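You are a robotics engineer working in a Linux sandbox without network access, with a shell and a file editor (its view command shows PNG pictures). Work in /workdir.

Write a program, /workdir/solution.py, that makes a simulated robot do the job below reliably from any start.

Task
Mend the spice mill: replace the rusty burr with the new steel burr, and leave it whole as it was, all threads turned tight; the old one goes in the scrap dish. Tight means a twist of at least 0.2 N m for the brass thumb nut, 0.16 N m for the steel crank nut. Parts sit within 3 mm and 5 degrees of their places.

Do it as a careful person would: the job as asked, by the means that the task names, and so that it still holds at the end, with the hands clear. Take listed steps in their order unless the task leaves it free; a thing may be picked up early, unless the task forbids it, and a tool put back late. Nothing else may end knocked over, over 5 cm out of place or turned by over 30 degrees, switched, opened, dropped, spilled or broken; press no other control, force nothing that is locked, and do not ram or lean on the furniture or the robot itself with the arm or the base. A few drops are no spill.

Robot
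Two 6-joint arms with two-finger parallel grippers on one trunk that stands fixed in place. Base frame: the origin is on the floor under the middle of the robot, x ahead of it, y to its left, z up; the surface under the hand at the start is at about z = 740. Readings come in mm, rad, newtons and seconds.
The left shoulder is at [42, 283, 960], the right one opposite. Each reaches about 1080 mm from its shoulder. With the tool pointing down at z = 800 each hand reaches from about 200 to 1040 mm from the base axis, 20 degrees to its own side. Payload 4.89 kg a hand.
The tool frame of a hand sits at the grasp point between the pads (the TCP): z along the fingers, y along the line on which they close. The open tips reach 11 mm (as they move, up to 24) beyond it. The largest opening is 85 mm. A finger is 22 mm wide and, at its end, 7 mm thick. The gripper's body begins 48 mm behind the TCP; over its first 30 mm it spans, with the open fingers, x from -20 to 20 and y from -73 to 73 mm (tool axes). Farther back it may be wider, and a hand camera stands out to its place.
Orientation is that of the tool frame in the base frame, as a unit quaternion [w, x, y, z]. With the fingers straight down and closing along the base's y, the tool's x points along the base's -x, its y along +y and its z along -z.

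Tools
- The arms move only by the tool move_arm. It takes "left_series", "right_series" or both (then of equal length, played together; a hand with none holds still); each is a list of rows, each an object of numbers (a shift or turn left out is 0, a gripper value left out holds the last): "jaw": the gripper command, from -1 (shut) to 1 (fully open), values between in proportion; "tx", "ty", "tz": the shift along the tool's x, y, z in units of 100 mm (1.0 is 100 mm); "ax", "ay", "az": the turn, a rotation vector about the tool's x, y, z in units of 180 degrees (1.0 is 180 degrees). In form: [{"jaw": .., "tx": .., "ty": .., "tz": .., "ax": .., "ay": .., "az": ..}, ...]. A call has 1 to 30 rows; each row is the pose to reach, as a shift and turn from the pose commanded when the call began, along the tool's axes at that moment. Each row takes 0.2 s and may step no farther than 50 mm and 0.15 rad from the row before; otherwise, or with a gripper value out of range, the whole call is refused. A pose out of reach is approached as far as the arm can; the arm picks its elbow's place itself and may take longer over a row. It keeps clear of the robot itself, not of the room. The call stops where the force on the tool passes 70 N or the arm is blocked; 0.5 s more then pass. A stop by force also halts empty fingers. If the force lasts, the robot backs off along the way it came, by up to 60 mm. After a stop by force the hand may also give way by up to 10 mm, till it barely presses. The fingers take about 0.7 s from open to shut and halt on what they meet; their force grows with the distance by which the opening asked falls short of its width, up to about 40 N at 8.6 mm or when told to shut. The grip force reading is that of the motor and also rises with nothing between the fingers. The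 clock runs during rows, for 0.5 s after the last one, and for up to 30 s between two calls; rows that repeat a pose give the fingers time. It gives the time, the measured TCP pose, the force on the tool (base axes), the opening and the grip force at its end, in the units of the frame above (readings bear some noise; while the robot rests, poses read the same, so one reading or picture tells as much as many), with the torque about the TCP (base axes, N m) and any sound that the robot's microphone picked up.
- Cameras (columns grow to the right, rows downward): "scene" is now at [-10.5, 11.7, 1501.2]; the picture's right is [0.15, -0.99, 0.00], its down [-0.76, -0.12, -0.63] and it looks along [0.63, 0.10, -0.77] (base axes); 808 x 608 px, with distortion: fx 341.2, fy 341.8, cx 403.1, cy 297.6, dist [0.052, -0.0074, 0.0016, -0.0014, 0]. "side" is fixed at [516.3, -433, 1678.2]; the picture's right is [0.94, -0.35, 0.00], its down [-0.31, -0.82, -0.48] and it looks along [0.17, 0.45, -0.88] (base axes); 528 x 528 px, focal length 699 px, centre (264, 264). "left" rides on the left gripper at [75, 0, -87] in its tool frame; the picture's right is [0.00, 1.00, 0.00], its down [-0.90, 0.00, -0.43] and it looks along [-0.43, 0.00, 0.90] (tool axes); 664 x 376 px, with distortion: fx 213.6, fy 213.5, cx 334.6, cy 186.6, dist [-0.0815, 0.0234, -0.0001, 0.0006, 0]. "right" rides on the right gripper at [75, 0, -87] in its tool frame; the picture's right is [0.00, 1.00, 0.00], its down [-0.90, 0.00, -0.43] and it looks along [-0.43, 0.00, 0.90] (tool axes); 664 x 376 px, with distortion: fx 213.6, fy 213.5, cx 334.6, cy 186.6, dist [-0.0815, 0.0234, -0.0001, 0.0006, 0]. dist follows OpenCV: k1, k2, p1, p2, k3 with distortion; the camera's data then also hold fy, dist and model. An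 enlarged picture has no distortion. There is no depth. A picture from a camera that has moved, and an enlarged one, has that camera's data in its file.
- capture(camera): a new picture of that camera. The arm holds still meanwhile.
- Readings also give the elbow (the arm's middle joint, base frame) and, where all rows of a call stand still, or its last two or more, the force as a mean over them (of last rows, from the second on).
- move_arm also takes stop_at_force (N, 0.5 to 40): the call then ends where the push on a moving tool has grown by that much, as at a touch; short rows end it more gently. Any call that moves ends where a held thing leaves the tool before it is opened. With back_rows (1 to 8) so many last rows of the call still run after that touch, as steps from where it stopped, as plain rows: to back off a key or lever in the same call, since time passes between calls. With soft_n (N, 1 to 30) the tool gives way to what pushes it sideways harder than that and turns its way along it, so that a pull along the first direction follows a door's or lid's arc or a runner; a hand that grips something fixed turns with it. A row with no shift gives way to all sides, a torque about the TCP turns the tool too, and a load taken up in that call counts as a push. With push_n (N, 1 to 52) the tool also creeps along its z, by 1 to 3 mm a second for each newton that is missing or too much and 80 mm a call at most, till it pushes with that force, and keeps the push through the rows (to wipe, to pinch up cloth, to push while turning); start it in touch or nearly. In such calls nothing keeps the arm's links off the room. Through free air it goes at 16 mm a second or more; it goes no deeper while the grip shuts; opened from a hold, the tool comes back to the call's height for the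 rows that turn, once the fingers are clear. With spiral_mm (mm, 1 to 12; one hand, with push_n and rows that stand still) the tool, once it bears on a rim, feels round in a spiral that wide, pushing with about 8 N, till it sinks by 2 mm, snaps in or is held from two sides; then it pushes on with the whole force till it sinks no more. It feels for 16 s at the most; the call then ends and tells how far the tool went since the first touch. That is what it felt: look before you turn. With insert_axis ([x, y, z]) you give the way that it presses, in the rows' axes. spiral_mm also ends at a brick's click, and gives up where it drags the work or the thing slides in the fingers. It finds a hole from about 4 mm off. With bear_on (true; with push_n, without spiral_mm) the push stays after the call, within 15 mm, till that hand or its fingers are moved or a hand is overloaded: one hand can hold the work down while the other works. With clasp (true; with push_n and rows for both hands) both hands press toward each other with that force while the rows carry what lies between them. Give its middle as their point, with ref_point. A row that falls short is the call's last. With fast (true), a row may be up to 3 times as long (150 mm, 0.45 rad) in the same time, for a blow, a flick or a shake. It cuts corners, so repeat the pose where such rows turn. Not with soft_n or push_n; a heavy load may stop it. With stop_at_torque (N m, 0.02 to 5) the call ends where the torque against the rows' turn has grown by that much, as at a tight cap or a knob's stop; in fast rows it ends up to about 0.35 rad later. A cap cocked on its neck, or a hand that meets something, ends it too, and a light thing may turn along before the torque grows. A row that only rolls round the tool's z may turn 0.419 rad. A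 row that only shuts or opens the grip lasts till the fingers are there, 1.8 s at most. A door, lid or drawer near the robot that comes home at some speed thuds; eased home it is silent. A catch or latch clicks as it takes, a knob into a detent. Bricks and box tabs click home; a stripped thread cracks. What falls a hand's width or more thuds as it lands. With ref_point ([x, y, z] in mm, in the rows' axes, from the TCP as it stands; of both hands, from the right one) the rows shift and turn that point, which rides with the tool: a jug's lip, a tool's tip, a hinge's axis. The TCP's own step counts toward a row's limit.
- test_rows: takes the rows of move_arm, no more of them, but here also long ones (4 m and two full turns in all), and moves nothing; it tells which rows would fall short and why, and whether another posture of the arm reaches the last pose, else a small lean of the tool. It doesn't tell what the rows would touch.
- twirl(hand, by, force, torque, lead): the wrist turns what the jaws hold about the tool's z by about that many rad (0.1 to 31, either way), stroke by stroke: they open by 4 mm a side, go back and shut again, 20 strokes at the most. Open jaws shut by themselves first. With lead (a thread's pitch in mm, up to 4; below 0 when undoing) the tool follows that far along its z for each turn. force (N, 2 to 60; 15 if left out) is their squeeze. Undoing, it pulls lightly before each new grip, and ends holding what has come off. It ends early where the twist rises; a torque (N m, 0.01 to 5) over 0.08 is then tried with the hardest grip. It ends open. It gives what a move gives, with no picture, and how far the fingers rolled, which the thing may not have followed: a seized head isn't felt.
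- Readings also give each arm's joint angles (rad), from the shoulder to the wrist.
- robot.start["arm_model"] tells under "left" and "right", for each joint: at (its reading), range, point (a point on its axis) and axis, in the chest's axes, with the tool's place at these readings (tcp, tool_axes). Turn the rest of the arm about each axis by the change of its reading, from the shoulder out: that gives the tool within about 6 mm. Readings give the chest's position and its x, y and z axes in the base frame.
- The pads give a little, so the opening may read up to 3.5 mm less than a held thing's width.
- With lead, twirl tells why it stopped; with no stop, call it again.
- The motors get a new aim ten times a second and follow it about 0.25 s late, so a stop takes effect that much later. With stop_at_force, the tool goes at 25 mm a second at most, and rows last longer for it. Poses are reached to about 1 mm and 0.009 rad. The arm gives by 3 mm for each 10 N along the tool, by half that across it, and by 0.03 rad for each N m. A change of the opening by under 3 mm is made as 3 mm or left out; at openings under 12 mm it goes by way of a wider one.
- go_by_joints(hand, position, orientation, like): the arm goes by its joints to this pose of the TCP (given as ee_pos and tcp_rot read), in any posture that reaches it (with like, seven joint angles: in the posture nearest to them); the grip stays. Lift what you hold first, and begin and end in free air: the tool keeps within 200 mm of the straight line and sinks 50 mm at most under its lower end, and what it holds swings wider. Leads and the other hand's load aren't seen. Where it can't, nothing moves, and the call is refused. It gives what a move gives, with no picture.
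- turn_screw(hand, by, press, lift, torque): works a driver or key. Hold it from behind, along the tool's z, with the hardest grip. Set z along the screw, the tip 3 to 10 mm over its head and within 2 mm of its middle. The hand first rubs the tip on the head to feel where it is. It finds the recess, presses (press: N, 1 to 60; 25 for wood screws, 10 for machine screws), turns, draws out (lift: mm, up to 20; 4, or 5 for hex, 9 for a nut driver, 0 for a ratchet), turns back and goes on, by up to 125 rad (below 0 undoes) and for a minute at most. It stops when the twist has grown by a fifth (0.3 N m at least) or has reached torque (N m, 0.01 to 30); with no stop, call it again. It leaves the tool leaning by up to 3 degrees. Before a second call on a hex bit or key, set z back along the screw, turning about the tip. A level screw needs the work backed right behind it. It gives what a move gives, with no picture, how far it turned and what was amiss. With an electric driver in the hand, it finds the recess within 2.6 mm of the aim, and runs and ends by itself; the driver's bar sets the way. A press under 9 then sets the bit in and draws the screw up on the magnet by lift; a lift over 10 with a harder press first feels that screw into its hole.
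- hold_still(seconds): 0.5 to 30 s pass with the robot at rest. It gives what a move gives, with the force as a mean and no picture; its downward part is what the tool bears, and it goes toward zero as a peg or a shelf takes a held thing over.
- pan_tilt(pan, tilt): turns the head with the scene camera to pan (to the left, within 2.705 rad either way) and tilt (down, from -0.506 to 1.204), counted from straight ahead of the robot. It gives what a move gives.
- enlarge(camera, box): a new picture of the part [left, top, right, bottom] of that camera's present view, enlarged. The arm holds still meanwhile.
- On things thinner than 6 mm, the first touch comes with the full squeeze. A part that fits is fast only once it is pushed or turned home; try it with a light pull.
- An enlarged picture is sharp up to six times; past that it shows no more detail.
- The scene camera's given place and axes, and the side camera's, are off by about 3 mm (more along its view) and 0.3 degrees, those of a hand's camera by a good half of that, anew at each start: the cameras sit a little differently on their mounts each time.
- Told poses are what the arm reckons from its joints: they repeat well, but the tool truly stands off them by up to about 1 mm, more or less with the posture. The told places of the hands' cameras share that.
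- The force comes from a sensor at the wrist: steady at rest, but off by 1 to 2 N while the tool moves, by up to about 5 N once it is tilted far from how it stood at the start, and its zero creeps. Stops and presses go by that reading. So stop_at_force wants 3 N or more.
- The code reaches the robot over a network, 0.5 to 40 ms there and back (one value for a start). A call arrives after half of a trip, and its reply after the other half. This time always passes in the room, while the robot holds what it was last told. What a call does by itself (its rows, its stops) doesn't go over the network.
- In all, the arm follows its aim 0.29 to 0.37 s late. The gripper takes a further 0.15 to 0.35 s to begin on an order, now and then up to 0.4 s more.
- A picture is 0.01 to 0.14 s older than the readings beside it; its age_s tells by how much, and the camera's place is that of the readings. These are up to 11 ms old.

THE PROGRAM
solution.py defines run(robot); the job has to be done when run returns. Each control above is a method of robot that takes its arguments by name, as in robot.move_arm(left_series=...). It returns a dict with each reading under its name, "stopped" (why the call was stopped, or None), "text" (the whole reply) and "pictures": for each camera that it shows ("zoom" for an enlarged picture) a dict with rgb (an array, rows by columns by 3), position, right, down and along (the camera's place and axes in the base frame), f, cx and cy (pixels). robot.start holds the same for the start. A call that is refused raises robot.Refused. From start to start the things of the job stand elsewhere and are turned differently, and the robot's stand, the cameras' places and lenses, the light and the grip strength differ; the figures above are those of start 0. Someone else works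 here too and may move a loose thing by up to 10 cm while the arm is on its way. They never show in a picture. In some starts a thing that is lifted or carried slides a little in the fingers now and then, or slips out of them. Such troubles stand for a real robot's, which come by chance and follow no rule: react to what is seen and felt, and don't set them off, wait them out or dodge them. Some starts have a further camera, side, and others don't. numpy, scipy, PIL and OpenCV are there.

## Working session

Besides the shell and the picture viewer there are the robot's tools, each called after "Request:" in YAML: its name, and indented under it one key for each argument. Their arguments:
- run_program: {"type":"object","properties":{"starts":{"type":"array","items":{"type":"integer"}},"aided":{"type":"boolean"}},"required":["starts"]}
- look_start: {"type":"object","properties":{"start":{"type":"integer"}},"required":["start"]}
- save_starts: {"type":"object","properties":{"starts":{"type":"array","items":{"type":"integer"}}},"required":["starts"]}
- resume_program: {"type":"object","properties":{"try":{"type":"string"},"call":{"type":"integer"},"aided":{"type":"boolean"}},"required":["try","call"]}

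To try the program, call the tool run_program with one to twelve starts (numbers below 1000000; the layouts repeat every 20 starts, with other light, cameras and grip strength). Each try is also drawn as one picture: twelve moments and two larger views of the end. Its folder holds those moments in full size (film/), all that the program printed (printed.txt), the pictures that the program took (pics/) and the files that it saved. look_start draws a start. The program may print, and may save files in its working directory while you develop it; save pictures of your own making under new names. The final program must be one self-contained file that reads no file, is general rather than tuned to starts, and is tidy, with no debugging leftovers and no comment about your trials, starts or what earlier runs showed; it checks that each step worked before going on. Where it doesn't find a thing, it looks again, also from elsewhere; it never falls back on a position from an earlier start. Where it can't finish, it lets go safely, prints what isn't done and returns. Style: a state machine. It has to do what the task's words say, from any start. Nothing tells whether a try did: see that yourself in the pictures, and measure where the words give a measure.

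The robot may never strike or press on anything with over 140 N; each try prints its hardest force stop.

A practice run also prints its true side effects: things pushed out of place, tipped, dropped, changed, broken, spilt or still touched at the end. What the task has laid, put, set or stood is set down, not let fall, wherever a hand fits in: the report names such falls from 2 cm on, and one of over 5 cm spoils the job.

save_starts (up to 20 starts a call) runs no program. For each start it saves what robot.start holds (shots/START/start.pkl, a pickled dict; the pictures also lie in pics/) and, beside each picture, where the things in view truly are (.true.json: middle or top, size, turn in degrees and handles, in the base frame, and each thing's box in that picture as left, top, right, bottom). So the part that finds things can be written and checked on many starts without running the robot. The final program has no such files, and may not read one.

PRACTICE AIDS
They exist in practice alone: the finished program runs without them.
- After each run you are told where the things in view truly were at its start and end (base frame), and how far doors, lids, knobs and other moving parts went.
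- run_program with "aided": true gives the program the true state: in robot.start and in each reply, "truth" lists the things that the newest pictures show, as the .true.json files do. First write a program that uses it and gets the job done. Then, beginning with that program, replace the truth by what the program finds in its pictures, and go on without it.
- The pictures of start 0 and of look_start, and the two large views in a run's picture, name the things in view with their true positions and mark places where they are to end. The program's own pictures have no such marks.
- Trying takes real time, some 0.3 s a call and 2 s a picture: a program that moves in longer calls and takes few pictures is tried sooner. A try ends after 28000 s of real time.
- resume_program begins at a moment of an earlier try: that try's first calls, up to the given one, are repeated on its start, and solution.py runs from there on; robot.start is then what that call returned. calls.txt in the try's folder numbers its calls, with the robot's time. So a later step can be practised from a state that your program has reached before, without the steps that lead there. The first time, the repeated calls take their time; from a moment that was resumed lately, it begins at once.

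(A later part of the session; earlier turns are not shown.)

```bash
cd /workdir; ls; wc -l dev/parts/*; cat dev/build.sh; cat dev/parts/10_geometry.py dev/parts/20_models.py
```

```text
dev
pics
runs
shots
solution.py
start0
view
  235 dev/parts/10_geometry.py
   73 dev/parts/20_models.py
  282 dev/parts/30_vision.py
  197 dev/parts/40_arm.py
  256 dev/parts/50_world.py
  294 dev/parts/55_workplace.py
  472 dev/parts/60_job.py
 1809 total
#!/bin/bash
# build.sh [final | extra python line for the debug tail]
cd /workdir
if [ "$1" == final ]; then cat dev/parts/*.py > solution.py; else cat dev/parts/*.py dev/debug_tail.py > solution.py; echo "$1" >> solution.py; fi
python3 -c "import ast;ast.parse(open('/workdir/solution.py').read())" && wc -l solution.py
"""Mends the spice mill: takes it apart, swaps the rusty burr for the steel one and builds it up again.

Things are found by fitting the edges of simple solid models to pictures. Poses are 4 x 4 matrices,
in millimetres and radians.
"""

import math
from contextlib import suppress
from dataclasses import dataclass
from enum import Enum, auto
from functools import cached_property
from itertools import islice, product

import cv2
import numpy as np
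from scipy import ndimage
from scipy.spatial.transform import Rotation

TABLE_Z = 740.0
UP = np.array([0.0, 0.0, 1.0])


# ---------------------------------------------------------------- poses

def pose(x=0.0, y=0.0, z=0.0, yaw=0.0, pitch=0.0, roll=0.0):
    """A 4 x 4 pose that rolls about x, pitches about y, yaws about z and shifts."""
    result = np.eye(4)
    result[:3, :3] = Rotation.from_euler("ZYX", [yaw, pitch, roll]).as_matrix()
    result[:3, 3] = x, y, z
    return result


def twist(shift, turn):
    """The pose with this shift and this rotation vector."""
    result = pose(*shift)
    result[:3, :3] = Rotation.from_rotvec(turn).as_matrix()
    return result


def rotation(frame):
    """The same turn without the shift."""
    return twist(np.zeros(3), turn_of(frame))


def raised(frame, height):
    return pose(z=height) @ frame


def turn_of(frame):
    return Rotation.from_matrix(frame[:3, :3]).as_rotvec()


def inverse(frame):
    return np.linalg.inv(frame)


def carry(frame, points):
    return np.asarray(points) @ frame[:3, :3].T + frame[:3, 3]


def yaw_of(frame):
    return math.atan2(frame[1, 0], frame[0, 0])


def tilt_of(frame):
    return math.acos(np.clip(frame[2, 2], -1, 1))


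def apart(first, second):
    """Level distance between two poses."""
    return float(np.linalg.norm(first[:2, 3] - second[:2, 3]))


def wrap(angle, period=math.tau):
    return (angle + period / 2) % period - period / 2


def unit(vectors):
    return vectors / np.maximum(np.linalg.norm(vectors, axis=-1, keepdims=True), 1e-9)


def limited(vector, length):
    return vector * min(1.0, length / max(np.linalg.norm(vector), 1e-9))


def spread(length, step, least=1):
    """Evenly spaced fractions of a length, about one for each step."""
    count = max(least, round(length / step))
    return (np.arange(count) + 0.5) / count


def line(start, end, step):
    """Points along a straight edge, each with the edge's direction."""
    way = np.subtract(end, start)
    points = start + spread(np.linalg.norm(way), step)[:, None] * way
    return np.hstack([points, np.broadcast_to(unit(way), points.shape)])


# ---------------------------------------------------------------- solids

class Solid:
    """A piece of a model. Its weight tells how far its edges can be trusted in a picture."""

    @cached_property
    def points(self):
        """Points all over its edges."""
        return np.vstack([self.edges(1e4 * UP, 7.0), self.edges(np.array([1e4, 0, 0]), 21.0)])[:, :3]


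class Block(Solid):
    """A box, given by its spans or half widths."""

    def __init__(self, x, y, z, weight=1.0):
        spans = [(-span, span) if np.isscalar(span) else span for span in (x, y, z)]
        self.low, self.high = np.array(spans, float).T
        self.weight = weight

    def edges(self, eye, step):
        corners = np.array([np.where(side, self.high, self.low) for side in np.ndindex(2, 2, 2)])
        return np.vstack([line(corners[k], corners[k | bit], step)
                          for k in range(8) for bit in (1, 2, 4) if not k & bit])

    def hides(self, points, rays):
        rays = np.where(np.abs(rays) < 1e-9, 1e-9, rays)
        near, far = (self.low + 0.2 - points) / rays, (self.high - 0.2 - points) / rays
        solid = (self.high - self.low).min() > 0.4
        return solid & (np.maximum(near, far).min(1) > np.maximum(np.minimum(near, far).max(1), 0))

    def distance(self, points):
        outside = np.maximum(self.low - points, points - self.high)
        return np.linalg.norm(np.maximum(outside, 0), axis=1) + np.minimum(outside.max(1), 0)


class Lathe(Solid):
    """A closed profile of (radius, height) corners, turned about z."""

    def __init__(self, *profile, weight=1.0):
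        self.start = np.array(profile, float)
        self.way = np.roll(self.start, -1, axis=0) - self.start
        self.normal = unit(self.way[:, ::-1] * [1, -1])
        self.level = (self.normal * self.start).sum(1)
        self.weight = weight

    def edges(self, eye, step):
        found = [np.empty((0, 6))]
        off_axis, bearing = math.hypot(eye[0], eye[1]), math.atan2(eye[1], eye[0])
        for (r, z), (dr, dz), (nr, nz), level in zip(self.start, self.way, self.normal, self.level):
            if r > 0:
                angle = math.tau * spread(math.tau * r, step, least=8)
                c, s = np.cos(angle), np.sin(angle)
                found.append(np.column_stack([r * c, r * s, 0 * c + z, -s, c, 0 * c]))
            if r + dr + r > 0 and abs(level - nz * eye[2]) < abs(nr) * off_axis:
                half = math.acos((level - nz * eye[2]) / (nr * off_axis))
                for angle in (bearing - half, bearing + half):
                    out = np.array([math.cos(angle), math.sin(angle), 0])
                    found.append(line(r * out + z * UP, (r + dr) * out + (z + dz) * UP, step))
        return np.vstack(found)

    def hides(self, points, rays):
        (x, y, z), (dx, dy, dz) = points.T[..., None], rays.T[..., None]
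        nr, nz = self.normal.T
        rest = self.level - nz * z
        a = nr ** 2 * (dx * dx + dy * dy) - (nz * dz) ** 2
        b = nr ** 2 * (x * dx + y * dy) + rest * nz * dz
        square = b * b - a * (nr ** 2 * (x * x + y * y) - rest ** 2)
        root = np.sqrt(np.maximum(square, 0))
        t = (np.stack([root, -root]) - b) / np.where(np.abs(a) < 1e-9, 1e-9, a)
        dr = np.hypot(x + t * dx, y + t * dy) - self.start[:, 0]
        dh = z + t * dz - self.start[:, 1]
        along = (dr * self.way[:, 0] + dh * self.way[:, 1]) / (self.way ** 2).sum(1)
        on_face = (np.abs(dr * nr + dh * nz) < 1e-3) & (along >= 0) & (along <= 1)
        return (on_face & (t > 0.5)).any((0, 2))

    def distance(self, points):
        offset = np.column_stack([np.hypot(points[:, 0], points[:, 1]), points[:, 2]])[:, None] - self.start
        along = np.clip((offset * self.way).sum(2) / (self.way ** 2).sum(1), 0, 1)
        return np.linalg.norm(offset - along[..., None] * self.way, axis=2).min(1)


def ring(inner, outer, low, high, weight=1.0):
    return Lathe((inner, low), (outer, low), (outer, high), (inner, high), weight=weight)


def shape(*items):
    """A shape is a list of (solid, pose); a bare solid stands at the origin."""
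    return [item if isinstance(item, tuple) else (item, np.eye(4)) for item in items]


def placed(solids, frame):
    return [(solid, frame @ own) for solid, own in solids]


def points_on(solids):
    return np.vstack([carry(own, solid.points) for solid, own in solids])


def lowest(solids):
    return points_on(solids)[:, 2].min()


def distance_to(solids, points):
    """How far each point is from the nearest solid."""
    gaps = [solid.distance((points - own[:3, 3]) @ own[:3, :3]) for solid, own in solids]
    return np.min(gaps, axis=0) if gaps else np.full(len(points), np.inf)


def gap(first, second, enough=30.0):
    """The least distance between two sets of placed solids, up to what is enough."""
    least = enough
    for solids, others in ((first, second), (second, first)):
        points = points_on(others)
        for solid, own in solids:
            local = (points - own[:3, 3]) @ own[:3, :3]
            near = (local > solid.points.min(0) - enough) & (local < solid.points.max(0) + enough)
            least = solid.distance(local[near.all(1)]).min(initial=least)
    return least


def resting(solids, up=UP):
    """The pose of a shape that lies over the origin on a level top, with this direction of its own up."""
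    axis = np.cross(up, UP) if abs(up[2]) < 0.999 else np.array([1.0, 0, 0])
    turned = twist(np.zeros(3), unit(axis) * math.acos(np.clip(unit(np.asarray(up))[2], -1, 1)))
    points = points_on(placed(solids, turned))
    middle = (points.min(0) + points.max(0)) / 2
    return pose(-middle[0], -middle[1], -points[:, 2].min()) @ turned


def hidden(solids, points, eye):
    """Which points can't be seen from the eye."""
    result = np.zeros(len(points), bool)
    rays = unit(eye - points)
    for solid, own in solids:
        rest = ~result
        result[rest] = solid.hides((points[rest] - own[:3, 3]) @ own[:3, :3], rays[rest] @ own[:3, :3])
    return result


# ---------------------------------------------------------------- the things of the job
# Millimetres, with z up from each thing's foot. The mill's studs and the hopper's tabs lie along y.

STUD_Y = 82.3
PLATE_TOP, STUD_TOP, SPINDLE_TOP = 102.0, 117.0, 193.0
CASE = pose(yaw=math.pi / 4)

MILL = shape(
    (Block(72.3, 72.3, (2, 9), 0.2), CASE),
    (Block(65.0, 65.0, (9, 93), 0.0), CASE),
    (Block(74.9, 74.9, (93, 100), 0.5), CASE),
    ring(20.9, 26.6, 102, 108.9),
    Lathe((0, 102), (4, 102), (4, 192), (0, 193)),
    *[(Lathe((0, 102), (3, 102), (3, 116), (0, 117)), pose(y=y)) for y in (-STUD_Y, STUD_Y)])

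BURR = shape(
    Lathe((4.6, 0), (18.5, 0), (11.2, 22), (4.6, 22), weight=0.4),
    Lathe((4.6, 22), (9.5, 22), (9.5, 66.6), (4.6, 66.6), weight=0.7),
    Block(6.35, 6.35, (66.6, 77), 1.5),
    ring(0, 4.6, 76.9, 77, 1.0))

HOPPER = shape(
    Lathe((27.5, 0), (30, 0), (30, 12), (43, 45.5), (41.1, 45.5), (27.5, 12)),
    ring(10.1, 15.1, 38, 63),
    *[(solid, pose(yaw=yaw)) for yaw in (0, math.pi) for solid in (
        Block(5, (14, 40), (38, 41.4), 0.5),
        Block(11, (28, 93), (0, 2.5)))],
    *[(ring(0, 3.8, 2.4, 2.5, 0.5), pose(y=y)) for y in (-STUD_Y, STUD_Y)])

CRANK = shape(
    ring(0, 15.7, 0, 11),
    Block(6.62, 6.62, (10.9, 11)),
    Block((14, 78), 6.9, (0, 3.8)),
    (Lathe((0, 4), (7.5, 4), (7.5, 12), (13, 21), (13, 32), (9, 36), (0, 36), weight=0.3), pose(x=78)))

STEEL_NUT = shape(ring(4.2, 13, 4, 14), ring(8, 13.8, 5, 13, 0.3), ring(4.2, 10, 0, 4, 0.3))
BRASS_NUT = shape(ring(3.2, 12, 0, 16), ring(8, 12.8, 1, 15, 0.3))

DISH_FLOOR = 4.0
DISH = shape(
    Block(66, 46, (0, DISH_FLOOR), 0.0),
    *[(solid, pose(yaw=side * math.pi / 2)) for side, (half, out) in enumerate([(70, 50), (50, 70)] * 2)
      for solid in (Block(half - 12, (out, out + 0.01), (25, 25.01), 0.25),
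                    Block(half - 14, (out - 2, out - 1.99), (1, 1.01), 0.12),
                    Block(half - 3, (out - 4, out - 2.5), (0, 24.5), 0.0))])

BOARD = shape(Block(55, 50, (0, 7.5)), ring(0, 3.5, 8, 20, 0.5))

LEAFLET = shape((Block(212, 0.5, (0, 303)), pose(y=-90, roll=-0.524)), Block(212, (-90, 100), (0, 1), 0.5))


# The hand, in the tool frame.

LENS = np.array([75.0, 0.0, -87.0])
HAND_BACK = shape(Block((38, 97), 24, (-112, -70)), *[ring(0, 45, z - 50, z) for z in (-80, -160, -240)])
WRIST_JOINT = Block(50, 50, 50)


def tip_reach(opening):
    """How far the finger tips stand beyond the TCP."""
    return float(np.interp(opening, [0, 30, 60, 85], [24.5, 23.5, 19, 11]))


def gripper(opening):
    """Fingers and palm at this opening."""
    tip, pad = tip_reach(opening), opening / 2
    finger = (Block(11, (pad, pad + 7), (tip - 38, tip)),
              Block(13, (pad + 5, pad + 16), (tip - 46, tip - 11)),
              Block(19, (max(pad - 5, 0), pad + 30), (-78, tip - 38)))
    return shape(*[(solid, pose(yaw=yaw)) for yaw in (0, math.pi) for solid in finger],
                 Block(20, 45, (-78, -48)))
```

```bash
cd /workdir; cat dev/parts/30_vision.py
```

```text
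# ---------------------------------------------------------------- seeing

class View:
    """A picture as a pinhole camera, with the strength and direction of its edges."""

    def __init__(self, picture, mount=None, screens=()):
        self.f = float(picture["f"])
        self.centre = np.array([picture["cx"], picture["cy"]], float)
        self.rgb = np.ascontiguousarray(picture["rgb"], np.uint8)
        if picture.get("dist") is not None:
            lens = np.array([[self.f, 0, picture["cx"]], [0, picture["fy"], picture["cy"]], [0, 0, 1]])
            pinhole = lens.copy()
            pinhole[1, 1] = self.f
            self.rgb = cv2.undistort(self.rgb, lens, np.array(picture["dist"], float), None, pinhole)
        self.told = np.eye(4)
        self.told[:3, :3] = Rotation.from_matrix(
            np.array([picture["right"], picture["down"], picture["along"]]).T).as_matrix()
        self.told[:3, 3] = picture["position"]
        self.mount = np.eye(4) if mount is None else mount
        self.screens = list(screens)

        tone = cv2.GaussianBlur(np.log(self.rgb.astype(np.float32) + 25), (0, 0), 0.8)
        gx, gy = (cv2.Sobel(tone, cv2.CV_32F, *order, scale=1 / 8) for order in ((1, 0), (0, 1)))
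        self.energy = np.dstack([(gx * gx - gy * gy).sum(2), (2 * gx * gy).sum(2)])
        self.grain = max(0.012, 2.5 * math.sqrt(np.median(np.linalg.norm(self.energy, axis=2))))
        self.blurred = {}

    @property
    def frame(self):
        return self.told @ self.mount

    @property
    def eye(self):
        return self.frame[:3, 3]

    def local(self, points):
        return carry(inverse(self.frame), points)

    def pixels(self, points):
        local = self.local(points)
        return local[..., :2] / np.maximum(local[..., 2:], 1) * self.f + self.centre

    def shows(self, pixels, margin=3):
        return ((pixels > margin) & (pixels < np.array(self.rgb.shape[1::-1]) - 1 - margin)).all(-1)

    def pixel_size(self, point):
        return max(self.local(point)[2], 30) / self.f

    def soft_edges(self, blur):
        """Edge directions as doubled angles, alike for weak and strong edges, and spread by so many pixels."""
        blur = 1.3 ** round(math.log(max(blur, 0.7), 1.3))
        if blur not in self.blurred:
            strength = np.linalg.norm(self.energy, axis=2, keepdims=True)
            soft = cv2.GaussianBlur(self.energy / (strength + self.grain ** 2), (0, 0), blur)
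            soft *= math.hypot(1, blur / 1.5)
            self.blurred[blur] = soft / np.maximum(np.linalg.norm(soft, axis=2, keepdims=True), 1)
        return self.blurred[blur]


def sample(image, pixels):
    """Reads an image at a two-dimensional array of pixels."""
    return cv2.remap(image, pixels.astype(np.float32), None, cv2.INTER_LINEAR)


def doubled(normals):
    return np.column_stack([normals[:, 0] ** 2 - normals[:, 1] ** 2, 2 * normals[:, 0] * normals[:, 1]])


def outline(solids, view, step):
    """The edges of placed solids that face the camera: points, normals in the picture, weights."""
    eye, found, weights = view.eye, [], []
    for solid, own in solids:
        if solid.weight > 0:
            edges = solid.edges(carry(inverse(own), eye), step)
            found.append(np.hstack([carry(own, edges[:, :3]), edges[:, 3:] @ own[:3, :3].T]))
            weights.append(np.full(len(edges), solid.weight))
    edges, weights = np.vstack(found), np.concatenate(weights)
    seen = (view.local(edges[:, :3])[:, 2] > 20) & ~hidden(solids, edges[:, :3], eye)
    points, ways = edges[seen, :3], edges[seen, 3:]
    across = view.pixels(points + 0.1 * ways) - view.pixels(points)
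    lengths = np.linalg.norm(np.cross(ways, unit(points - eye)), axis=1)
    return points, unit(across[:, ::-1] * [1, -1]), weights[seen] * lengths


def snap(view, points, normals, reach):
    """For each point: how far along its normal the likeliest edge lies, in pixels, and how clear it is."""
    offsets = np.arange(-math.ceil(reach) - 1, math.ceil(reach) + 2.0)
    energy = sample(view.energy, view.pixels(points)[:, None] + normals[:, None] * offsets[:, None])
    strength = np.sqrt(np.maximum((energy * doubled(normals)[:, None]).sum(2), 0))
    before, middle, after = strength[:, :-2], strength[:, 1:-1], strength[:, 2:]
    exact = offsets[1:-1] + 0.5 * (before - after) / np.minimum(before - 2 * middle + after, -1e-9)
    clear = ((middle >= before) & (middle >= after)) * middle ** 2 / (middle ** 2 + view.grain ** 2)
    best = (clear * np.exp(-(offsets[1:-1] / reach) ** 2)).argmax(1)
    rows = np.arange(len(points))
    clear = clear[rows, best]
    return np.where(clear > 0, exact[rows, best], 0), clear


@dataclass
class Match:
    """A pose of a shape, and the share of its visible edges that the pictures bear out."""
    pose: np.ndarray
    support: float = 0.0
    weakest: float = 0.0


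def best_of(matches):
    return max(matches, key=lambda match: match.support, default=Match(np.eye(4)))


# How far a pose may be off in x, y, z and in its turns about them.
ON_TABLE = (50, 50, 0.01, 0.0001, 0.0001, 1.0)
LEVEL = (50, 50, 3.0, 0.0001, 0.0001, 1.0)
LOOSE = (50, 50, 3.0, 0.05, 0.05, 1.0)
ON_PEG = (0.15, 0.15, 4.0, 0.005, 0.005, 0.2)
SLID = (0.5, 0.8, 4.0, 0.002, 0.002, 0.002)
SWUNG = (1.5, 0.8, 4.0, 0.004, 0.03, 0.02)
BEARINGS = unit(np.array([(1, 0), (1, 1), (0, 1), (-1, 1)]))
MOUNT_PLAY = (2.0, 2.0, 2.0, 0.004, 0.004, 0.004)


def fit(solids, start, views, reach, play=ON_TABLE, others=(), axes=None, mount=None):
    """Refines a pose until the shape's edges lie on those of the pictures.

    reach is the error of the start in mm. play is the expected error of shift and turn, along the
    base's axes or the given ones. A mount that the views share is refined in place along with it.
    """
    axes = np.eye(3) if axes is None else axes
    stiffness = 1 / np.square([*play, *(MOUNT_PLAY if mount is not None else [1e-6] * 6)])
    change, current = np.zeros(12), start
    if mount is not None:
        change[6:] = *mount[:3, 3], *turn_of(mount)
    rounds = [reach * 0.6 ** k for k in range(max(1, round(math.log(reach / 0.7, 1 / 0.6))))] + [0.7, 0.7]
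    for width in rounds:
        slopes, errors, weights, slack = [], [], [], []
        whole, total, matched = 0.0, np.zeros(len(BEARINGS)), np.zeros(len(BEARINGS))
        for view in views:
            size = view.pixel_size(current[:3, 3])
            step = max(4 * size, 1.2, width)
            points, normals, weight = outline(placed(solids, current), view, step)
            inside = view.shows(view.pixels(points)) & ~hidden([*others, *view.screens], points, view.eye)
            whole += weight.sum()
            if inside.sum() < 4:
                continue
            points, normals, weight = points[inside], normals[inside], weight[inside]
            offset, clear = snap(view, points, normals, max(width / size, 2.0))
            local = view.local(points)
            across = np.column_stack([normals, -(normals * local[:, :2]).sum(1) / local[:, 2]])
            in_base = across @ view.frame[:3, :3].T
            slopes.append(np.hstack([in_base @ axes, np.cross(points - current[:3, 3], in_base) @ axes,
                                     -across, -np.cross(local, across)]))
            errors.append(offset * local[:, 2] / view.f)
            noise = math.hypot(0.25, 0.6 * size)
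            weights.append(weight * clear * 0.3 / noise ** 2)
            slack.append(np.full(len(points), max(noise, 0.4 * width)))
            by_bearing = (unit(in_base[:, :2]) @ BEARINGS.T) ** 4 * weight[:, None] / 1.5
            total += by_bearing.sum(0)
            matched += (clear * np.exp(-0.5 * (errors[-1] / (1.5 * noise)) ** 2)) @ by_bearing
        if not slopes:
            return Match(start)
        slopes, errors, weights, slack = map(np.concatenate, (slopes, errors, weights, slack))
        move = np.zeros(12)
        for scale in (3, 2, 1, 1, 1):
            trust = weights / (1 + ((errors - slopes @ move) / (scale * slack)) ** 2)
            move = np.linalg.solve((slopes.T * trust) @ slopes + np.diag(stiffness),
                                   (slopes.T * trust) @ errors - stiffness * change)
        change += move
        current = twist(start[:3, 3] + axes @ change[:3], axes @ change[3:6])
        current[:3, :3] = current[:3, :3] @ start[:3, :3]
        if mount is not None:
            mount[:] = twist(change[6:9], change[9:])
    shares = matched / total * min(1, 2 * total.sum() / whole)
    return Match(current, shares @ total / total.sum(), shares.min())


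def agreement(solids, shifts, view, step):
    """How well the outline of placed solids follows the picture's edges, for each of these small shifts."""
    points, normals, weight = outline(solids, view, 2.5 * step)
    if len(points) < 4:
        return np.zeros(len(shifts))
    local = view.local(points).astype("f") + (shifts @ view.frame[:3, :3]).astype("f")[:, None]
    pixels = local[..., :2] * (view.f / np.maximum(local[..., 2:], 1)) + view.centre.astype("f")
    soft = sample(view.soft_edges(0.5 * step / view.pixel_size(points.mean(0))), pixels)
    return soft.reshape(len(shifts), -1) @ (doubled(normals) * weight[:, None]).ravel() / weight.sum()


def guesses(solids, rests, views, area, step, others=(), count=6):
    """The likeliest poses of a shape on a grid over the area (x from, x to, y from, y to), in any rest."""
    found = []
    tile = max(140, 24 * step)
    for low_x in np.arange(area[0], area[1], tile):
        for low_y in np.arange(area[2], area[3], tile):
            grid = np.mgrid[low_x:min(low_x + tile, area[1]):step, low_y:min(low_y + tile, area[3]):step]
            spots = np.column_stack([grid[0].ravel(), grid[1].ravel(), np.zeros(grid[0].size)])
            probes = spots + (min(rest[2, 3] for rest in rests) + 14) * UP
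            sights = [(view, view.shows(view.pixels(probes)) & ~hidden([*others, *view.screens], probes, view.eye))
                      for view in views]
            sights = [(view, seen) for view, seen in sights if seen.any()]
            if not sights:
                continue
            middle = spots.mean(0)
            for rest in rests:
                score = sum(seen * agreement(placed(solids, pose(*middle) @ rest), spots - middle, view, step)
                            for view, seen in sights) / np.sqrt(1 + sum(seen for _, seen in sights))
                for _ in range(2):
                    best = score.argmax()
                    found.append((score[best], pose(*spots[best]) @ rest))
                    score[np.linalg.norm(spots - spots[best], axis=1) < 4 * step] = 0
    chosen = []
    for score, guess in sorted(found, key=lambda item: -item[0]):
        if len(chosen) < count and score > 0 and sum(apart(guess, other) < 4 * step for other in chosen) < 3:
            chosen.append(guess)
    return chosen


def search(solids, rests, views, area, step, others=(), play=ON_TABLE, count=6):
    """The best matches of a shape within the area, the best first."""
    matches = [fit(solids, guess, views, 1.5 * step, play, others)
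               for guess in guesses(solids, rests, views, area, step, others, count)]
    return sorted(matches, key=lambda match: -match.support)


def around(frame, radius):
    return frame[0, 3] - radius, frame[0, 3] + radius, frame[1, 3] - radius, frame[1, 3] + radius


def yaws(rest, period, step):
    """A rest pose in all its turns on the table."""
    return [pose(yaw=yaw) @ rest for yaw in period * (spread(period, step) - 0.5)]


def colour_at(views, points, others=()):
    """The middle colour of these points as logarithms of red, green and blue, or None if none is in sight."""
    colours = []
    for view in views:
        pixels = view.pixels(points)
        seen = view.shows(pixels) & ~hidden([*others, *view.screens], points, view.eye)
        if seen.mean() > 0.4:
            colours.append(np.median(np.log(sample(view.rgb, pixels[None, seen])[0] + 10.0), axis=0))
    return np.mean(colours, axis=0) if colours else None


class TableMap:
    """The table top as a grid: how far each cell is from the table's edge and from whatever lies on it."""

    CELL = 5.0

    def __init__(self, view, centre, solids):
        grid = np.mgrid[100:1300:self.CELL, -900:1100:self.CELL]
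        self.cells = np.dstack([grid[0], grid[1], np.full(grid[0].shape, TABLE_Z)])
        pixels = view.pixels(self.cells)
        colour = np.log(sample(cv2.GaussianBlur(view.rgb, (0, 0), 1.0), pixels) + 10.0)
        covered = hidden(solids, self.cells.reshape(-1, 3) + UP, view.eye).reshape(grid[0].shape)
        covered = ndimage.binary_dilation(covered, iterations=3)
        near = np.linalg.norm(self.cells - centre, axis=2) < 260
        self.wood = np.median(colour[near & ~covered & view.shows(pixels)], axis=0)
        offset = colour - self.wood
        wooden = (np.abs(offset[..., 0] - offset[..., 2]) < 0.2) & (np.abs(offset[..., 1]) < 0.4)
        patches, _ = ndimage.label(ndimage.binary_opening(wooden & ~covered, np.ones((15, 15))))
        top = np.isin(patches, patches[near & (patches > 0)]) | (near & covered)
        corners = cv2.boxPoints(cv2.minAreaRect(np.argwhere(top)[:, ::-1].astype("f")))
        on_table = cv2.fillConvexPoly(np.zeros(top.shape, np.uint8), np.round(corners).astype(np.int32), 1)
        self.to_edge = ndimage.distance_transform_edt(on_table) * self.CELL
        low, high = self.cells[on_table > 0].min(0), self.cells[on_table > 0].max(0)
        self.area = low[0], high[0], low[1], high[1]

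        clutter = ndimage.binary_opening(~wooden & ~covered & (self.to_edge > 15), iterations=2)
        self.to_clutter = ndimage.distance_transform_edt(~clutter) * self.CELL
        heaps = [self.cells[box] for box in ndimage.find_objects(ndimage.label(clutter)[0])]
        self.clutter = shape(*[Block((heap[0, 0, 0], heap[-1, 0, 0]), (heap[0, 0, 1], heap[0, -1, 1]),
                                     (TABLE_Z, TABLE_Z + 90)) for heap in heaps if min(heap.shape[:2]) > 12])

    def to_edge_at(self, points):
        """The least distance of these points from the table's edge."""
        index = (points[:, :2] - self.cells[0, 0, :2]) / self.CELL
        return ndimage.map_coordinates(self.to_edge, index.T, order=0).min()

    def avoid(self, point):
        """Notes that something lies at this point."""
        self.to_clutter = np.minimum(self.to_clutter, np.linalg.norm((self.cells - point)[..., :2], axis=2) - 50)
```

```bash
cd /workdir; cat dev/parts/40_arm.py dev/parts/50_world.py
```

```text
# ---------------------------------------------------------------- the arms

class Setback(Exception):
    """A step didn't work and may be tried again."""


class Slipped(Setback):
    """The held part has left the fingers."""


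class Impasse(Exception):
    """The job can't go on."""


DOWN = pose(pitch=math.pi)
WRIST_LIMIT = 2.85


def pointing_down(point, yaw):
    return pose(*point, yaw) @ DOWN


def backed(tool, distance):
    return tool @ pose(z=-distance)


def jaw_for(opening):
    return float(np.clip(opening / 42.5 - 1, -1, 1))


class Arm:
    """One arm with its gripper and camera.

    `aim` is the commanded tool pose, `at` the measured one, `holding` the width of what it carries.
    """

    def __init__(self, robot, side):
        self.robot, self.side = robot, side
        self.outboard = 1 if side == "left" else -1
        self.base = np.add(robot.start["chest position"], robot.start["arm_model"][side]["point"][0])
        self.camera = robot.start["pictures"][side]
        self.mount = np.eye(4)
        self.calibrated = False
        self.holding = 0.0
        self.read(robot.start)
        self.aim = self.at

    def read(self, reply):
        w, x, y, z = reply[self.side + "_tcp_rot"]
        self.at = twist(reply[self.side + "_ee_pos"], Rotation.from_quat([x, y, z, w]).as_rotvec())
        self.force = np.array(reply[self.side + "_contact_force"])
        self.torque = np.array(reply[self.side + "_ft_torque"])
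        self.opening = reply[self.side + "_opening"]

    # Reach

    def wrist(self, point, along):
        """For a tool at this point and direction: the wrist's axes at no roll, and its two inner joints."""
        centre = point - 242 * along
        x, y, _ = centre - self.base
        heading = math.atan2(y, x) + self.outboard * math.asin(133 / max(math.hypot(x, y), 134))
        left = np.array([-math.sin(heading), math.cos(heading), 0])
        outward = unit(np.cross(along, left))
        bend = centre - 100 * outward
        return outward, np.cross(outward, along), (bend, bend + self.outboard * 133 * left)

    def roll_of(self, tool):
        outward, sideways, _ = self.wrist(tool[:3, 3], tool[:3, 2])
        return math.atan2(-tool[:3, 0] @ sideways, -tool[:3, 0] @ outward)

    def rolled(self, point, roll, along=-UP):
        """The tool pose at this point and direction, with the wrist rolled by this much."""
        point = np.asarray(point, float)
        outward, sideways, _ = self.wrist(point, along)
        x = -math.cos(roll) * outward - math.sin(roll) * sideways
        tool = pose(*point)
        tool[:3, :3] = np.column_stack([x, np.cross(along, x), along])
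        return tool

    def reaches(self, *tools):
        return all(190 < np.linalg.norm(self.wrist(tool[:3, 3], tool[:3, 2])[2][1] - self.base) < 795
                   and np.linalg.norm((backed(tool, 242)[:3, 3] - self.base)[:2]) > 250
                   and abs(self.roll_of(tool)) < WRIST_LIMIT for tool in tools)

    def reaches_down(self, *points):
        return self.reaches(*[self.rolled(point, 0) for point in points])

    def body(self, tool, opening):
        """The solids of hand and wrist with the tool at this pose."""
        joints = self.wrist(tool[:3, 3], tool[:3, 2])[2]
        return placed(gripper(opening) + HAND_BACK, tool) + [(WRIST_JOINT, pose(*joint)) for joint in joints]

    def way(self, start, end, step, turn):
        """Poses on the straight line between two, which never roll the wrist through its stop."""
        rolls = self.roll_of(start), self.roll_of(end)

        def between(share):
            mix = (1 - share) * start + share * end
            return self.rolled(mix[:3, 3], (1 - share) * rolls[0] + share * rolls[1], unit(mix[:3, 2]))

        probes = [between(share) for share in np.linspace(0, 1, 9)]
        angle = 8 * max(np.linalg.norm(turn_of(inverse(a) @ b)) for a, b in zip(probes, probes[1:]))
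        count = math.ceil(max(np.linalg.norm(end[:3, 3] - start[:3, 3]) / step, angle / turn, 1))
        return [between(k / count) for k in range(1, count + 1)]

    # Moving

    def play(self, rows, end=None, **options):
        """Runs rows that lead to the end pose. Returns why they were stopped, or None."""
        reply = self.robot.move_arm(**{self.side + "_series": rows}, **options)
        self.read(reply)
        stop = reply["stopped"]
        self.aim = self.at if stop or "push_n" in options else self.aim if end is None else end
        if "left the tool" in (stop or "") or self.opening < self.holding - 4:
            self.holding = 0.0
            raise Slipped("it slipped out of the fingers")
        return stop

    def follow(self, tools, opening=None, **options):
        """Goes through these poses, one for each row."""
        while tools:
            rows = []
            for tool in tools[:30]:
                change = inverse(self.aim) @ tool
                turn = turn_of(change)
                if rows and np.linalg.norm(turn) > 2.6:
                    break
                rows.append(dict(zip(("tx", "ty", "tz", "ax", "ay", "az"),
                                     map(float, [*change[:3, 3] / 100, *turn / math.pi]))))
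                if opening is not None:
                    rows[-1]["jaw"] = jaw_for(opening)
            stop = self.play(rows, tools[len(rows) - 1], **options)
            if stop:
                return stop
            tools = tools[len(rows):]
        return None

    def move(self, *corners, opening=None, step=45.0, brisk=False):
        """Goes through free air by these corners, and corrects what the readings show to be missing."""
        for _ in range(2):
            tools, start = [], self.aim
            for corner in corners:
                if np.abs(corner - start).max() > 1e-3:
                    tools += self.way(start, corner, *((55.0, 0.36) if brisk else (step, 0.13))) + [corner]
                    start = corner
            stop = self.follow(tools or [start], opening, **({"fast": True} if brisk else {}))
            lag = inverse(self.at) @ self.aim
            self.aim = self.at @ twist(limited(lag[:3, 3], 0.6), limited(turn_of(lag), 0.005))
            miss = np.linalg.norm(self.at[:3, 3] - start[:3, 3])
            if stop or miss < (8.0 if brisk else 1.5):
                break
            corners = [start]
        if stop or miss > 8:
            raise Setback(f"the {self.side} arm didn't get there: {stop or f'{miss:.0f} mm short'}")

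    def feel(self, goal, force=4.0):
        """Goes slowly to the goal or to a touch. Tells whether it touched."""
        return bool(self.follow(self.way(self.aim, goal, 5.0, 0.05), stop_at_force=force))

    def grip(self, opening):
        self.holding = 0.0
        self.play([{"jaw": jaw_for(opening)}])

    def turn(self, angle, rise=0.0, opening=None, rate=0.41, **options):
        """Sets the fingers, then rolls the tool, counterclockwise as seen from behind it."""
        count = math.ceil(abs(angle) / rate)
        rows = [] if opening is None else [{"jaw": jaw_for(opening)}]
        rows += [{"az": -angle * k / count / math.pi, "tz": -rise * k / count / 100} for k in range(1, count + 1)]
        return self.play(rows, self.aim @ pose(z=-rise, yaw=-angle), **options)

    def spiral(self, width):
        """Feels round for a hole under a light push."""
        self.play([{}] * 3, push_n=6, spiral_mm=width)

    def wiggle(self, angle):
        """Rocks the tool about its axis under a light push."""
        shares = np.sin(np.linspace(0, math.tau, 13)[1:])
        self.play([{"az": float(share * angle / math.pi)} for share in shares], push_n=4)

    # Looking

    def look(self, target=None, zoom=1.0, held=()):
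        """A picture of the hand's camera, enlarged about the target. `held` is in the tool frame."""
        if target is None:
            picture = self.robot.capture(camera=self.side)["pictures"][self.side]
        else:
            x, y, z = carry(inverse(self.at), target) - LENS
            depth = max(0.902 * z - 0.431 * x, 20)
            size = np.array(self.camera["rgb"].shape[1::-1])
            middle = self.camera["f"] * np.array([y, -0.902 * x - 0.431 * z]) / depth
            half = size / zoom / 2
            middle = np.clip(middle + [self.camera["cx"], self.camera["cy"]], half, size - half)
            box = [int(value) for value in (*(middle - half), *(middle + half))]
            picture = self.robot.enlarge(camera=self.side, box=box)["pictures"]["zoom"]
        return View(picture, self.mount, placed([*gripper(self.opening), *held], self.at))


# ---------------------------------------------------------------- what is known of the table

FLAT = pose(z=TABLE_Z)
PITCH = 1.0


@dataclass
class Hold:
    """A round stretch of a part, along its z, that the fingers can take."""
    centre: tuple
    width: float
    length: float


@dataclass(eq=False)
class Part:
    """A part of the mill. It is on the mill, in a hand, loose at `pose`, or lost."""
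    name: str
    solids: list
    seat: np.ndarray            # its pose on the mill
    grip_z: float               # height of the TCP over its foot in a grasp from above
    holds: list                 # the usual one first
    ups: list                   # its own directions that may point up when it lies loose
    releases: tuple             # tilts at which it may be let go on the way to standing it up
    period: float = 0.0         # the turn after which it fits again; 0 if it is round
    turns: float = 0.0          # about how many turns of thread hold it
    torque: float = 0.0         # the twist at which it is tight
    redness: tuple = (-9, 9)    # how much redder than the table it may look
    on_mill: bool = True
    settled: bool = True        # checked on its seat, or set down by the hand
    lift: float = 0.0           # how far up its thread it stands
    pose: np.ndarray = None
    in_hand: np.ndarray = None  # its pose in the tool frame
    last_seen: np.ndarray = None

    @property
    def width(self):
        return self.holds[0].width

    @property
    def lost(self):
        return not self.on_mill and self.pose is None and self.in_hand is None

    @property
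    def peg_top(self):
        """The top of the spindle or stud that it goes on, over the table."""
        return SPINDLE_TOP if abs(self.seat[1, 3]) < 1 else STUD_TOP

    @cached_property
    def radius(self):
        """Half the length of the room that it takes on the table."""
        return np.abs(points_on(placed(self.solids, resting(self.solids)))[:, :2]).max()

    def middle(self, at):
        points = points_on(placed(self.solids, at))
        return (points.min(0) + points.max(0)) / 2

    def rests(self, level, upright_only=False):
        """Its poses over the origin on a level top at this height."""
        found = []
        for up in map(np.array, self.ups[:1] if upright_only else self.ups):
            on_end = abs(up[2]) == 1
            step = 0.15 if self.radius > 50 or (self.period and abs(up[2]) < 0.5) else 0.35
            found += yaws(raised(resting(self.solids, up), level), self.period if on_end else math.tau, step)
        return found

    def lose(self, at):
        self.on_mill, self.settled, self.pose, self.in_hand, self.last_seen = False, False, None, None, at


def nut(name, solids, seat, rim, **facts):
    return Part(name, solids, seat, 25, [rim], releases=(0, 0.35, math.pi / 2), **facts)


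def burr(name, **facts):
    return Part(name, BURR, pose(z=PLATE_TOP), 66, [Hold((0, 0, 48), 19, 36)], releases=(0,), period=math.pi / 2,
                ups=[(0, 0, 1), (0.29, 0, 0.96), (0.99, 0, -0.14)], **facts)


class World:
    """Where the mill, its parts and the things around it are."""

    def __init__(self):
        self.steel_nut = nut("steel crank nut", STEEL_NUT, pose(z=180), Hold((0, 0, 9), 27.5, 10), turns=7.3,
                             torque=0.16, ups=[(0, 0, 1), (1, 0, 0), (0, 0, -1)])
        self.brass_nuts = [nut("brass thumb nut", BRASS_NUT, pose(0, y, 105), Hold((0, 0, 8), 26, 16), turns=6.4,
                               torque=0.2, ups=[(0, 0, 1), (1, 0, 0)]) for y in (STUD_Y, -STUD_Y)]
        self.crank = Part("crank", CRANK, pose(z=168.6), 25, [Hold((0, 0, 5.5), 31, 11), Hold((78, 0, 26), 26, 11)],
                          releases=(0, 0.35, 1.2), period=math.tau,
                          ups=[(0, 0, 1), (0.28, 0, -0.96), *[(x, side * y, z) for side in (1, -1) for x, y, z in (
                              (-0.04, 1, 0), (-0.11, 0.95, 0.29), (0.25, 0.38, -0.89))]])
        self.hopper = Part("hopper", HOPPER, pose(z=PLATE_TOP), 68,
                           [Hold((0, 0, 54), 30, 18), Hold((0, 0, 6), 60, 12)], releases=(0, 0.3, 1.29),
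                           period=math.pi, ups=[(0, 0, 1), (0.96, 0, 0.27), (0, 0, -1), (0.53, 0, -0.85),
                                                (0, 0.53, -0.85), (0.37, 0.37, -0.85), (0.37, -0.37, -0.85)])
        self.old_burr = burr("rusty burr", redness=(-0.05, 9))
        self.new_burr = burr("steel burr", redness=(-9, 0.08), on_mill=False)
        self.parts = [self.steel_nut, *self.brass_nuts, self.crank, self.hopper, self.old_burr, self.new_burr]
        self.mill = self.dish = self.board = self.leaflet = self.table = None

    def seat_of(self, part, lift=0.0):
        return raised(self.mill @ part.seat, lift)

    def pose_of(self, part):
        return self.seat_of(part, part.lift) if part.on_mill else part.pose

    def assembly(self, *without):
        """The mill with the parts that are on it, in its own frame."""
        return MILL + [solid for part in self.parts if part.on_mill and part not in without
                       for solid in placed(part.solids, raised(part.seat, part.lift))]

    def solids(self, *without):
        """All known solids but those of the given parts and shapes."""
        things = [(self.assembly(*without), self.mill), (DISH, self.dish), (BOARD, self.board),
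                  (LEAFLET, self.leaflet), *[(part.solids, part.pose) for part in self.parts if part not in without]]
        return [solid for solids, at in things if at is not None and not any(solids is other for other in without)
                for solid in placed(solids, at)]

    def obstacles(self, *without):
        return self.solids(*without) + ([] if self.table is None else self.table.clutter)

    def on_table(self, part):
        return part.pose is not None and lowest(placed(part.solids, part.pose)) < TABLE_Z + 2.5

    def in_dish(self, part):
        if part.pose is None:
            return False
        points = points_on(placed(part.solids, inverse(self.dish) @ part.pose))
        return (np.abs(points[:, :2]).max(0) < (68, 48)).all() and points[:, 2].min() < DISH_FLOOR + 4

    def free_places(self, part, arms):
        """Places on bare table where the part could wait, near the mill and away from the edge first."""
        table = self.table
        cells = table.cells[::3, ::3].reshape(-1, 3)
        to_edge, to_clutter = (grid[::3, ::3].ravel() for grid in (table.to_edge, table.to_clutter))
        size = min(part.radius, 60)
        room = np.minimum(to_clutter, distance_to(self.solids(part), cells + 4 * UP)) - size
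        to_mill = np.linalg.norm(cells - self.mill[:3, 3], axis=1)
        cost = (to_mill + 4 * np.maximum(size + 195 - to_mill, 0)
                + 3 * np.maximum(170 - to_edge, 0) + 5 * np.maximum(65 - room, 0))
        cost[(room < 15) | (to_edge < size + 40)] = np.inf
        while np.isfinite(cost.min()):
            cell = cells[cost.argmin()]
            cost[np.linalg.norm(cells - cell, axis=1) < 25] = np.inf
            if all(arm.reaches_down(cell + 20 * UP, cell + 330 * UP) for arm in arms):
                yield pose(*cell)


# ---------------------------------------------------------------- grasps

SLACK = 15.0
HOVER = 55.0
STEEP = math.cos(math.radians(64))


@dataclass
class Grasp:
    """A tool pose in a part's frame, what the fingers take there, and how the part is to be set down."""
    tool: np.ndarray
    hold: Hold
    rest: np.ndarray

    @property
    def width(self):
        return self.hold.width


def headroom(tool, hand):
    """How high the hand's points stay over z = 0, less a margin that grows away from the finger tips."""
    return (carry(tool, hand)[:, 2] - np.clip(0.12 * (hand[:, 2].max() - hand[:, 2]), 0, 12)).min()


def room_for(world, arm, part, grasp):
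    """How much room the open hand has on its way to the grasp."""
    tool = world.pose_of(part) @ grasp.tool
    if not arm.reaches(tool, backed(tool, HOVER)) or lowest(placed(gripper(grasp.width), tool)) < TABLE_Z:
        return -math.inf
    return min(gap(arm.body(backed(tool, back), grasp.width + SLACK), world.solids(part)) for back in (0, 30))


def grasp_from_above(world, arm, part, to_mill):
    """The best grasp along the axis of an upright part, or None. It may have to suit the seat as well."""
    at = world.pose_of(part)
    if tilt_of(at) > 0.6:
        return None
    if part is world.crank:
        turns = [side + off for side in (math.pi, 0) for off in (0, 0.3, -0.3)]
    else:
        turns = np.arange(0, math.tau, math.pi / 8)
    options = []
    for turn in turns:
        grasp = Grasp(pointing_down(part.grip_z * UP, turn), part.holds[0], resting(part.solids))
        room = room_for(world, arm, part, grasp)
        seated = [world.seat_of(part) @ pose(yaw=yaw) @ grasp.tool for yaw in seat_turns(part)]
        if room > 1.0 and (not to_mill or any(arm.reaches(tool, raised(tool, 100)) for tool in seated)):
            skew = abs(wrap(turn, min(part.period, math.pi))) if part.period else 0
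            options.append((min(room, 20) - 20 * skew - 2 * abs(arm.roll_of(at @ grasp.tool)), grasp))
    return max(options, key=lambda option: option[0], default=(0, None))[1]


def seat_turns(part):
    """The turns about its axis in which a part fits its seat."""
    return np.arange(0, math.tau - 0.1, part.period or math.pi / 6)


def slanted_tools(part, at):
    """Tool poses round each hold of a part, in its frame, as deep as the table allows, each with its flaws."""
    up = at[2, :3]
    turns = math.atan2(up[1], up[0]) + np.arange(0, math.tau, math.pi / 12)
    for hold in part.holds:
        hand, tip = points_on(gripper(hold.width) + HAND_BACK), tip_reach(hold.width)
        axis = hold.centre + np.outer(spread(hold.length, 1.0) - 0.5, hold.length * UP)
        for turn, pitch in product(turns, np.radians(np.arange(-175, 181, 5))):
            frame = pose(*hold.centre, turn, pitch) @ DOWN
            sideways, steepness = abs(up @ frame[:3, 1]), -up @ frame[:3, 2]
            if sideways > 0.3 or steepness < STEEP:
                continue
            for shift in (-9, -4.5, 0, 4.5, 9):
                tool = frame @ pose(x=shift, z=-tip)
                deepest = min((headroom(raised(at @ tool, -TABLE_Z), hand) - 1.5) / steepness, 11)
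                for depth in (deepest, deepest - 4):
                    x, _, z = carry(inverse(backed(tool, -depth)), axis).T
                    contact = np.clip(np.minimum(11 - np.abs(x), tip - z) / 3, 0, 1).sum()
                    if depth > 0 and contact > 4:
                        flaws = 20 * sideways + 30 * (1 - steepness) ** 2 - min(contact, 24) - 0.3 * depth
                        yield hold, hand, backed(tool, -depth), flaws


def grasp_aslant(world, arm, part):
    """The grasp that stands a part up best, or else just moves it as it lies; None if there is none."""
    at = world.pose_of(part)
    as_it_lies, upright = resting(part.solids, at[2, :3]), part.middle(resting(part.solids))[2]
    options, rests = [], {}
    for hold, hand, tool, flaws in slanted_tools(part, at):
        options.append((flaws + 100, Grasp(tool, hold, as_it_lies)))
        bearing = round(math.atan2(-tool[1, 2], -tool[0, 2]), 2)
        for tilt in part.releases:
            if tilt > max(tilt_of(at) - 0.7, 0):
                continue
            if (bearing, tilt) not in rests:
                rest = resting(part.solids, pose(yaw=bearing, pitch=tilt)[:3, 2])
                rests[bearing, tilt] = rest, (part.middle(rest)[2] - upright) * (part.radius > 50)
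            rest, fall = rests[bearing, tilt]
            steepness = -(rest @ tool)[2, 2]
            short = max(-headroom(rest @ tool, hand), 0) if steepness > STEEP and fall < 18 else math.inf
            if short < 5:
                flaws_there = 25 * tilt + fall + short + 30 * (1 - steepness) ** 2
                options.append((flaws + flaws_there, Grasp(tool, hold, rest)))
    for _, grasp in sorted(options, key=lambda option: option[0]):
        fingers = placed(gripper(grasp.width + 4) + gripper(grasp.width + SLACK), grasp.tool)
        if (arm.reaches(at @ grasp.tool) and gap(fingers, part.solids, 2) > 0.5
                and room_for(world, arm, part, grasp) > 1.5):
            return grasp
    return None
```

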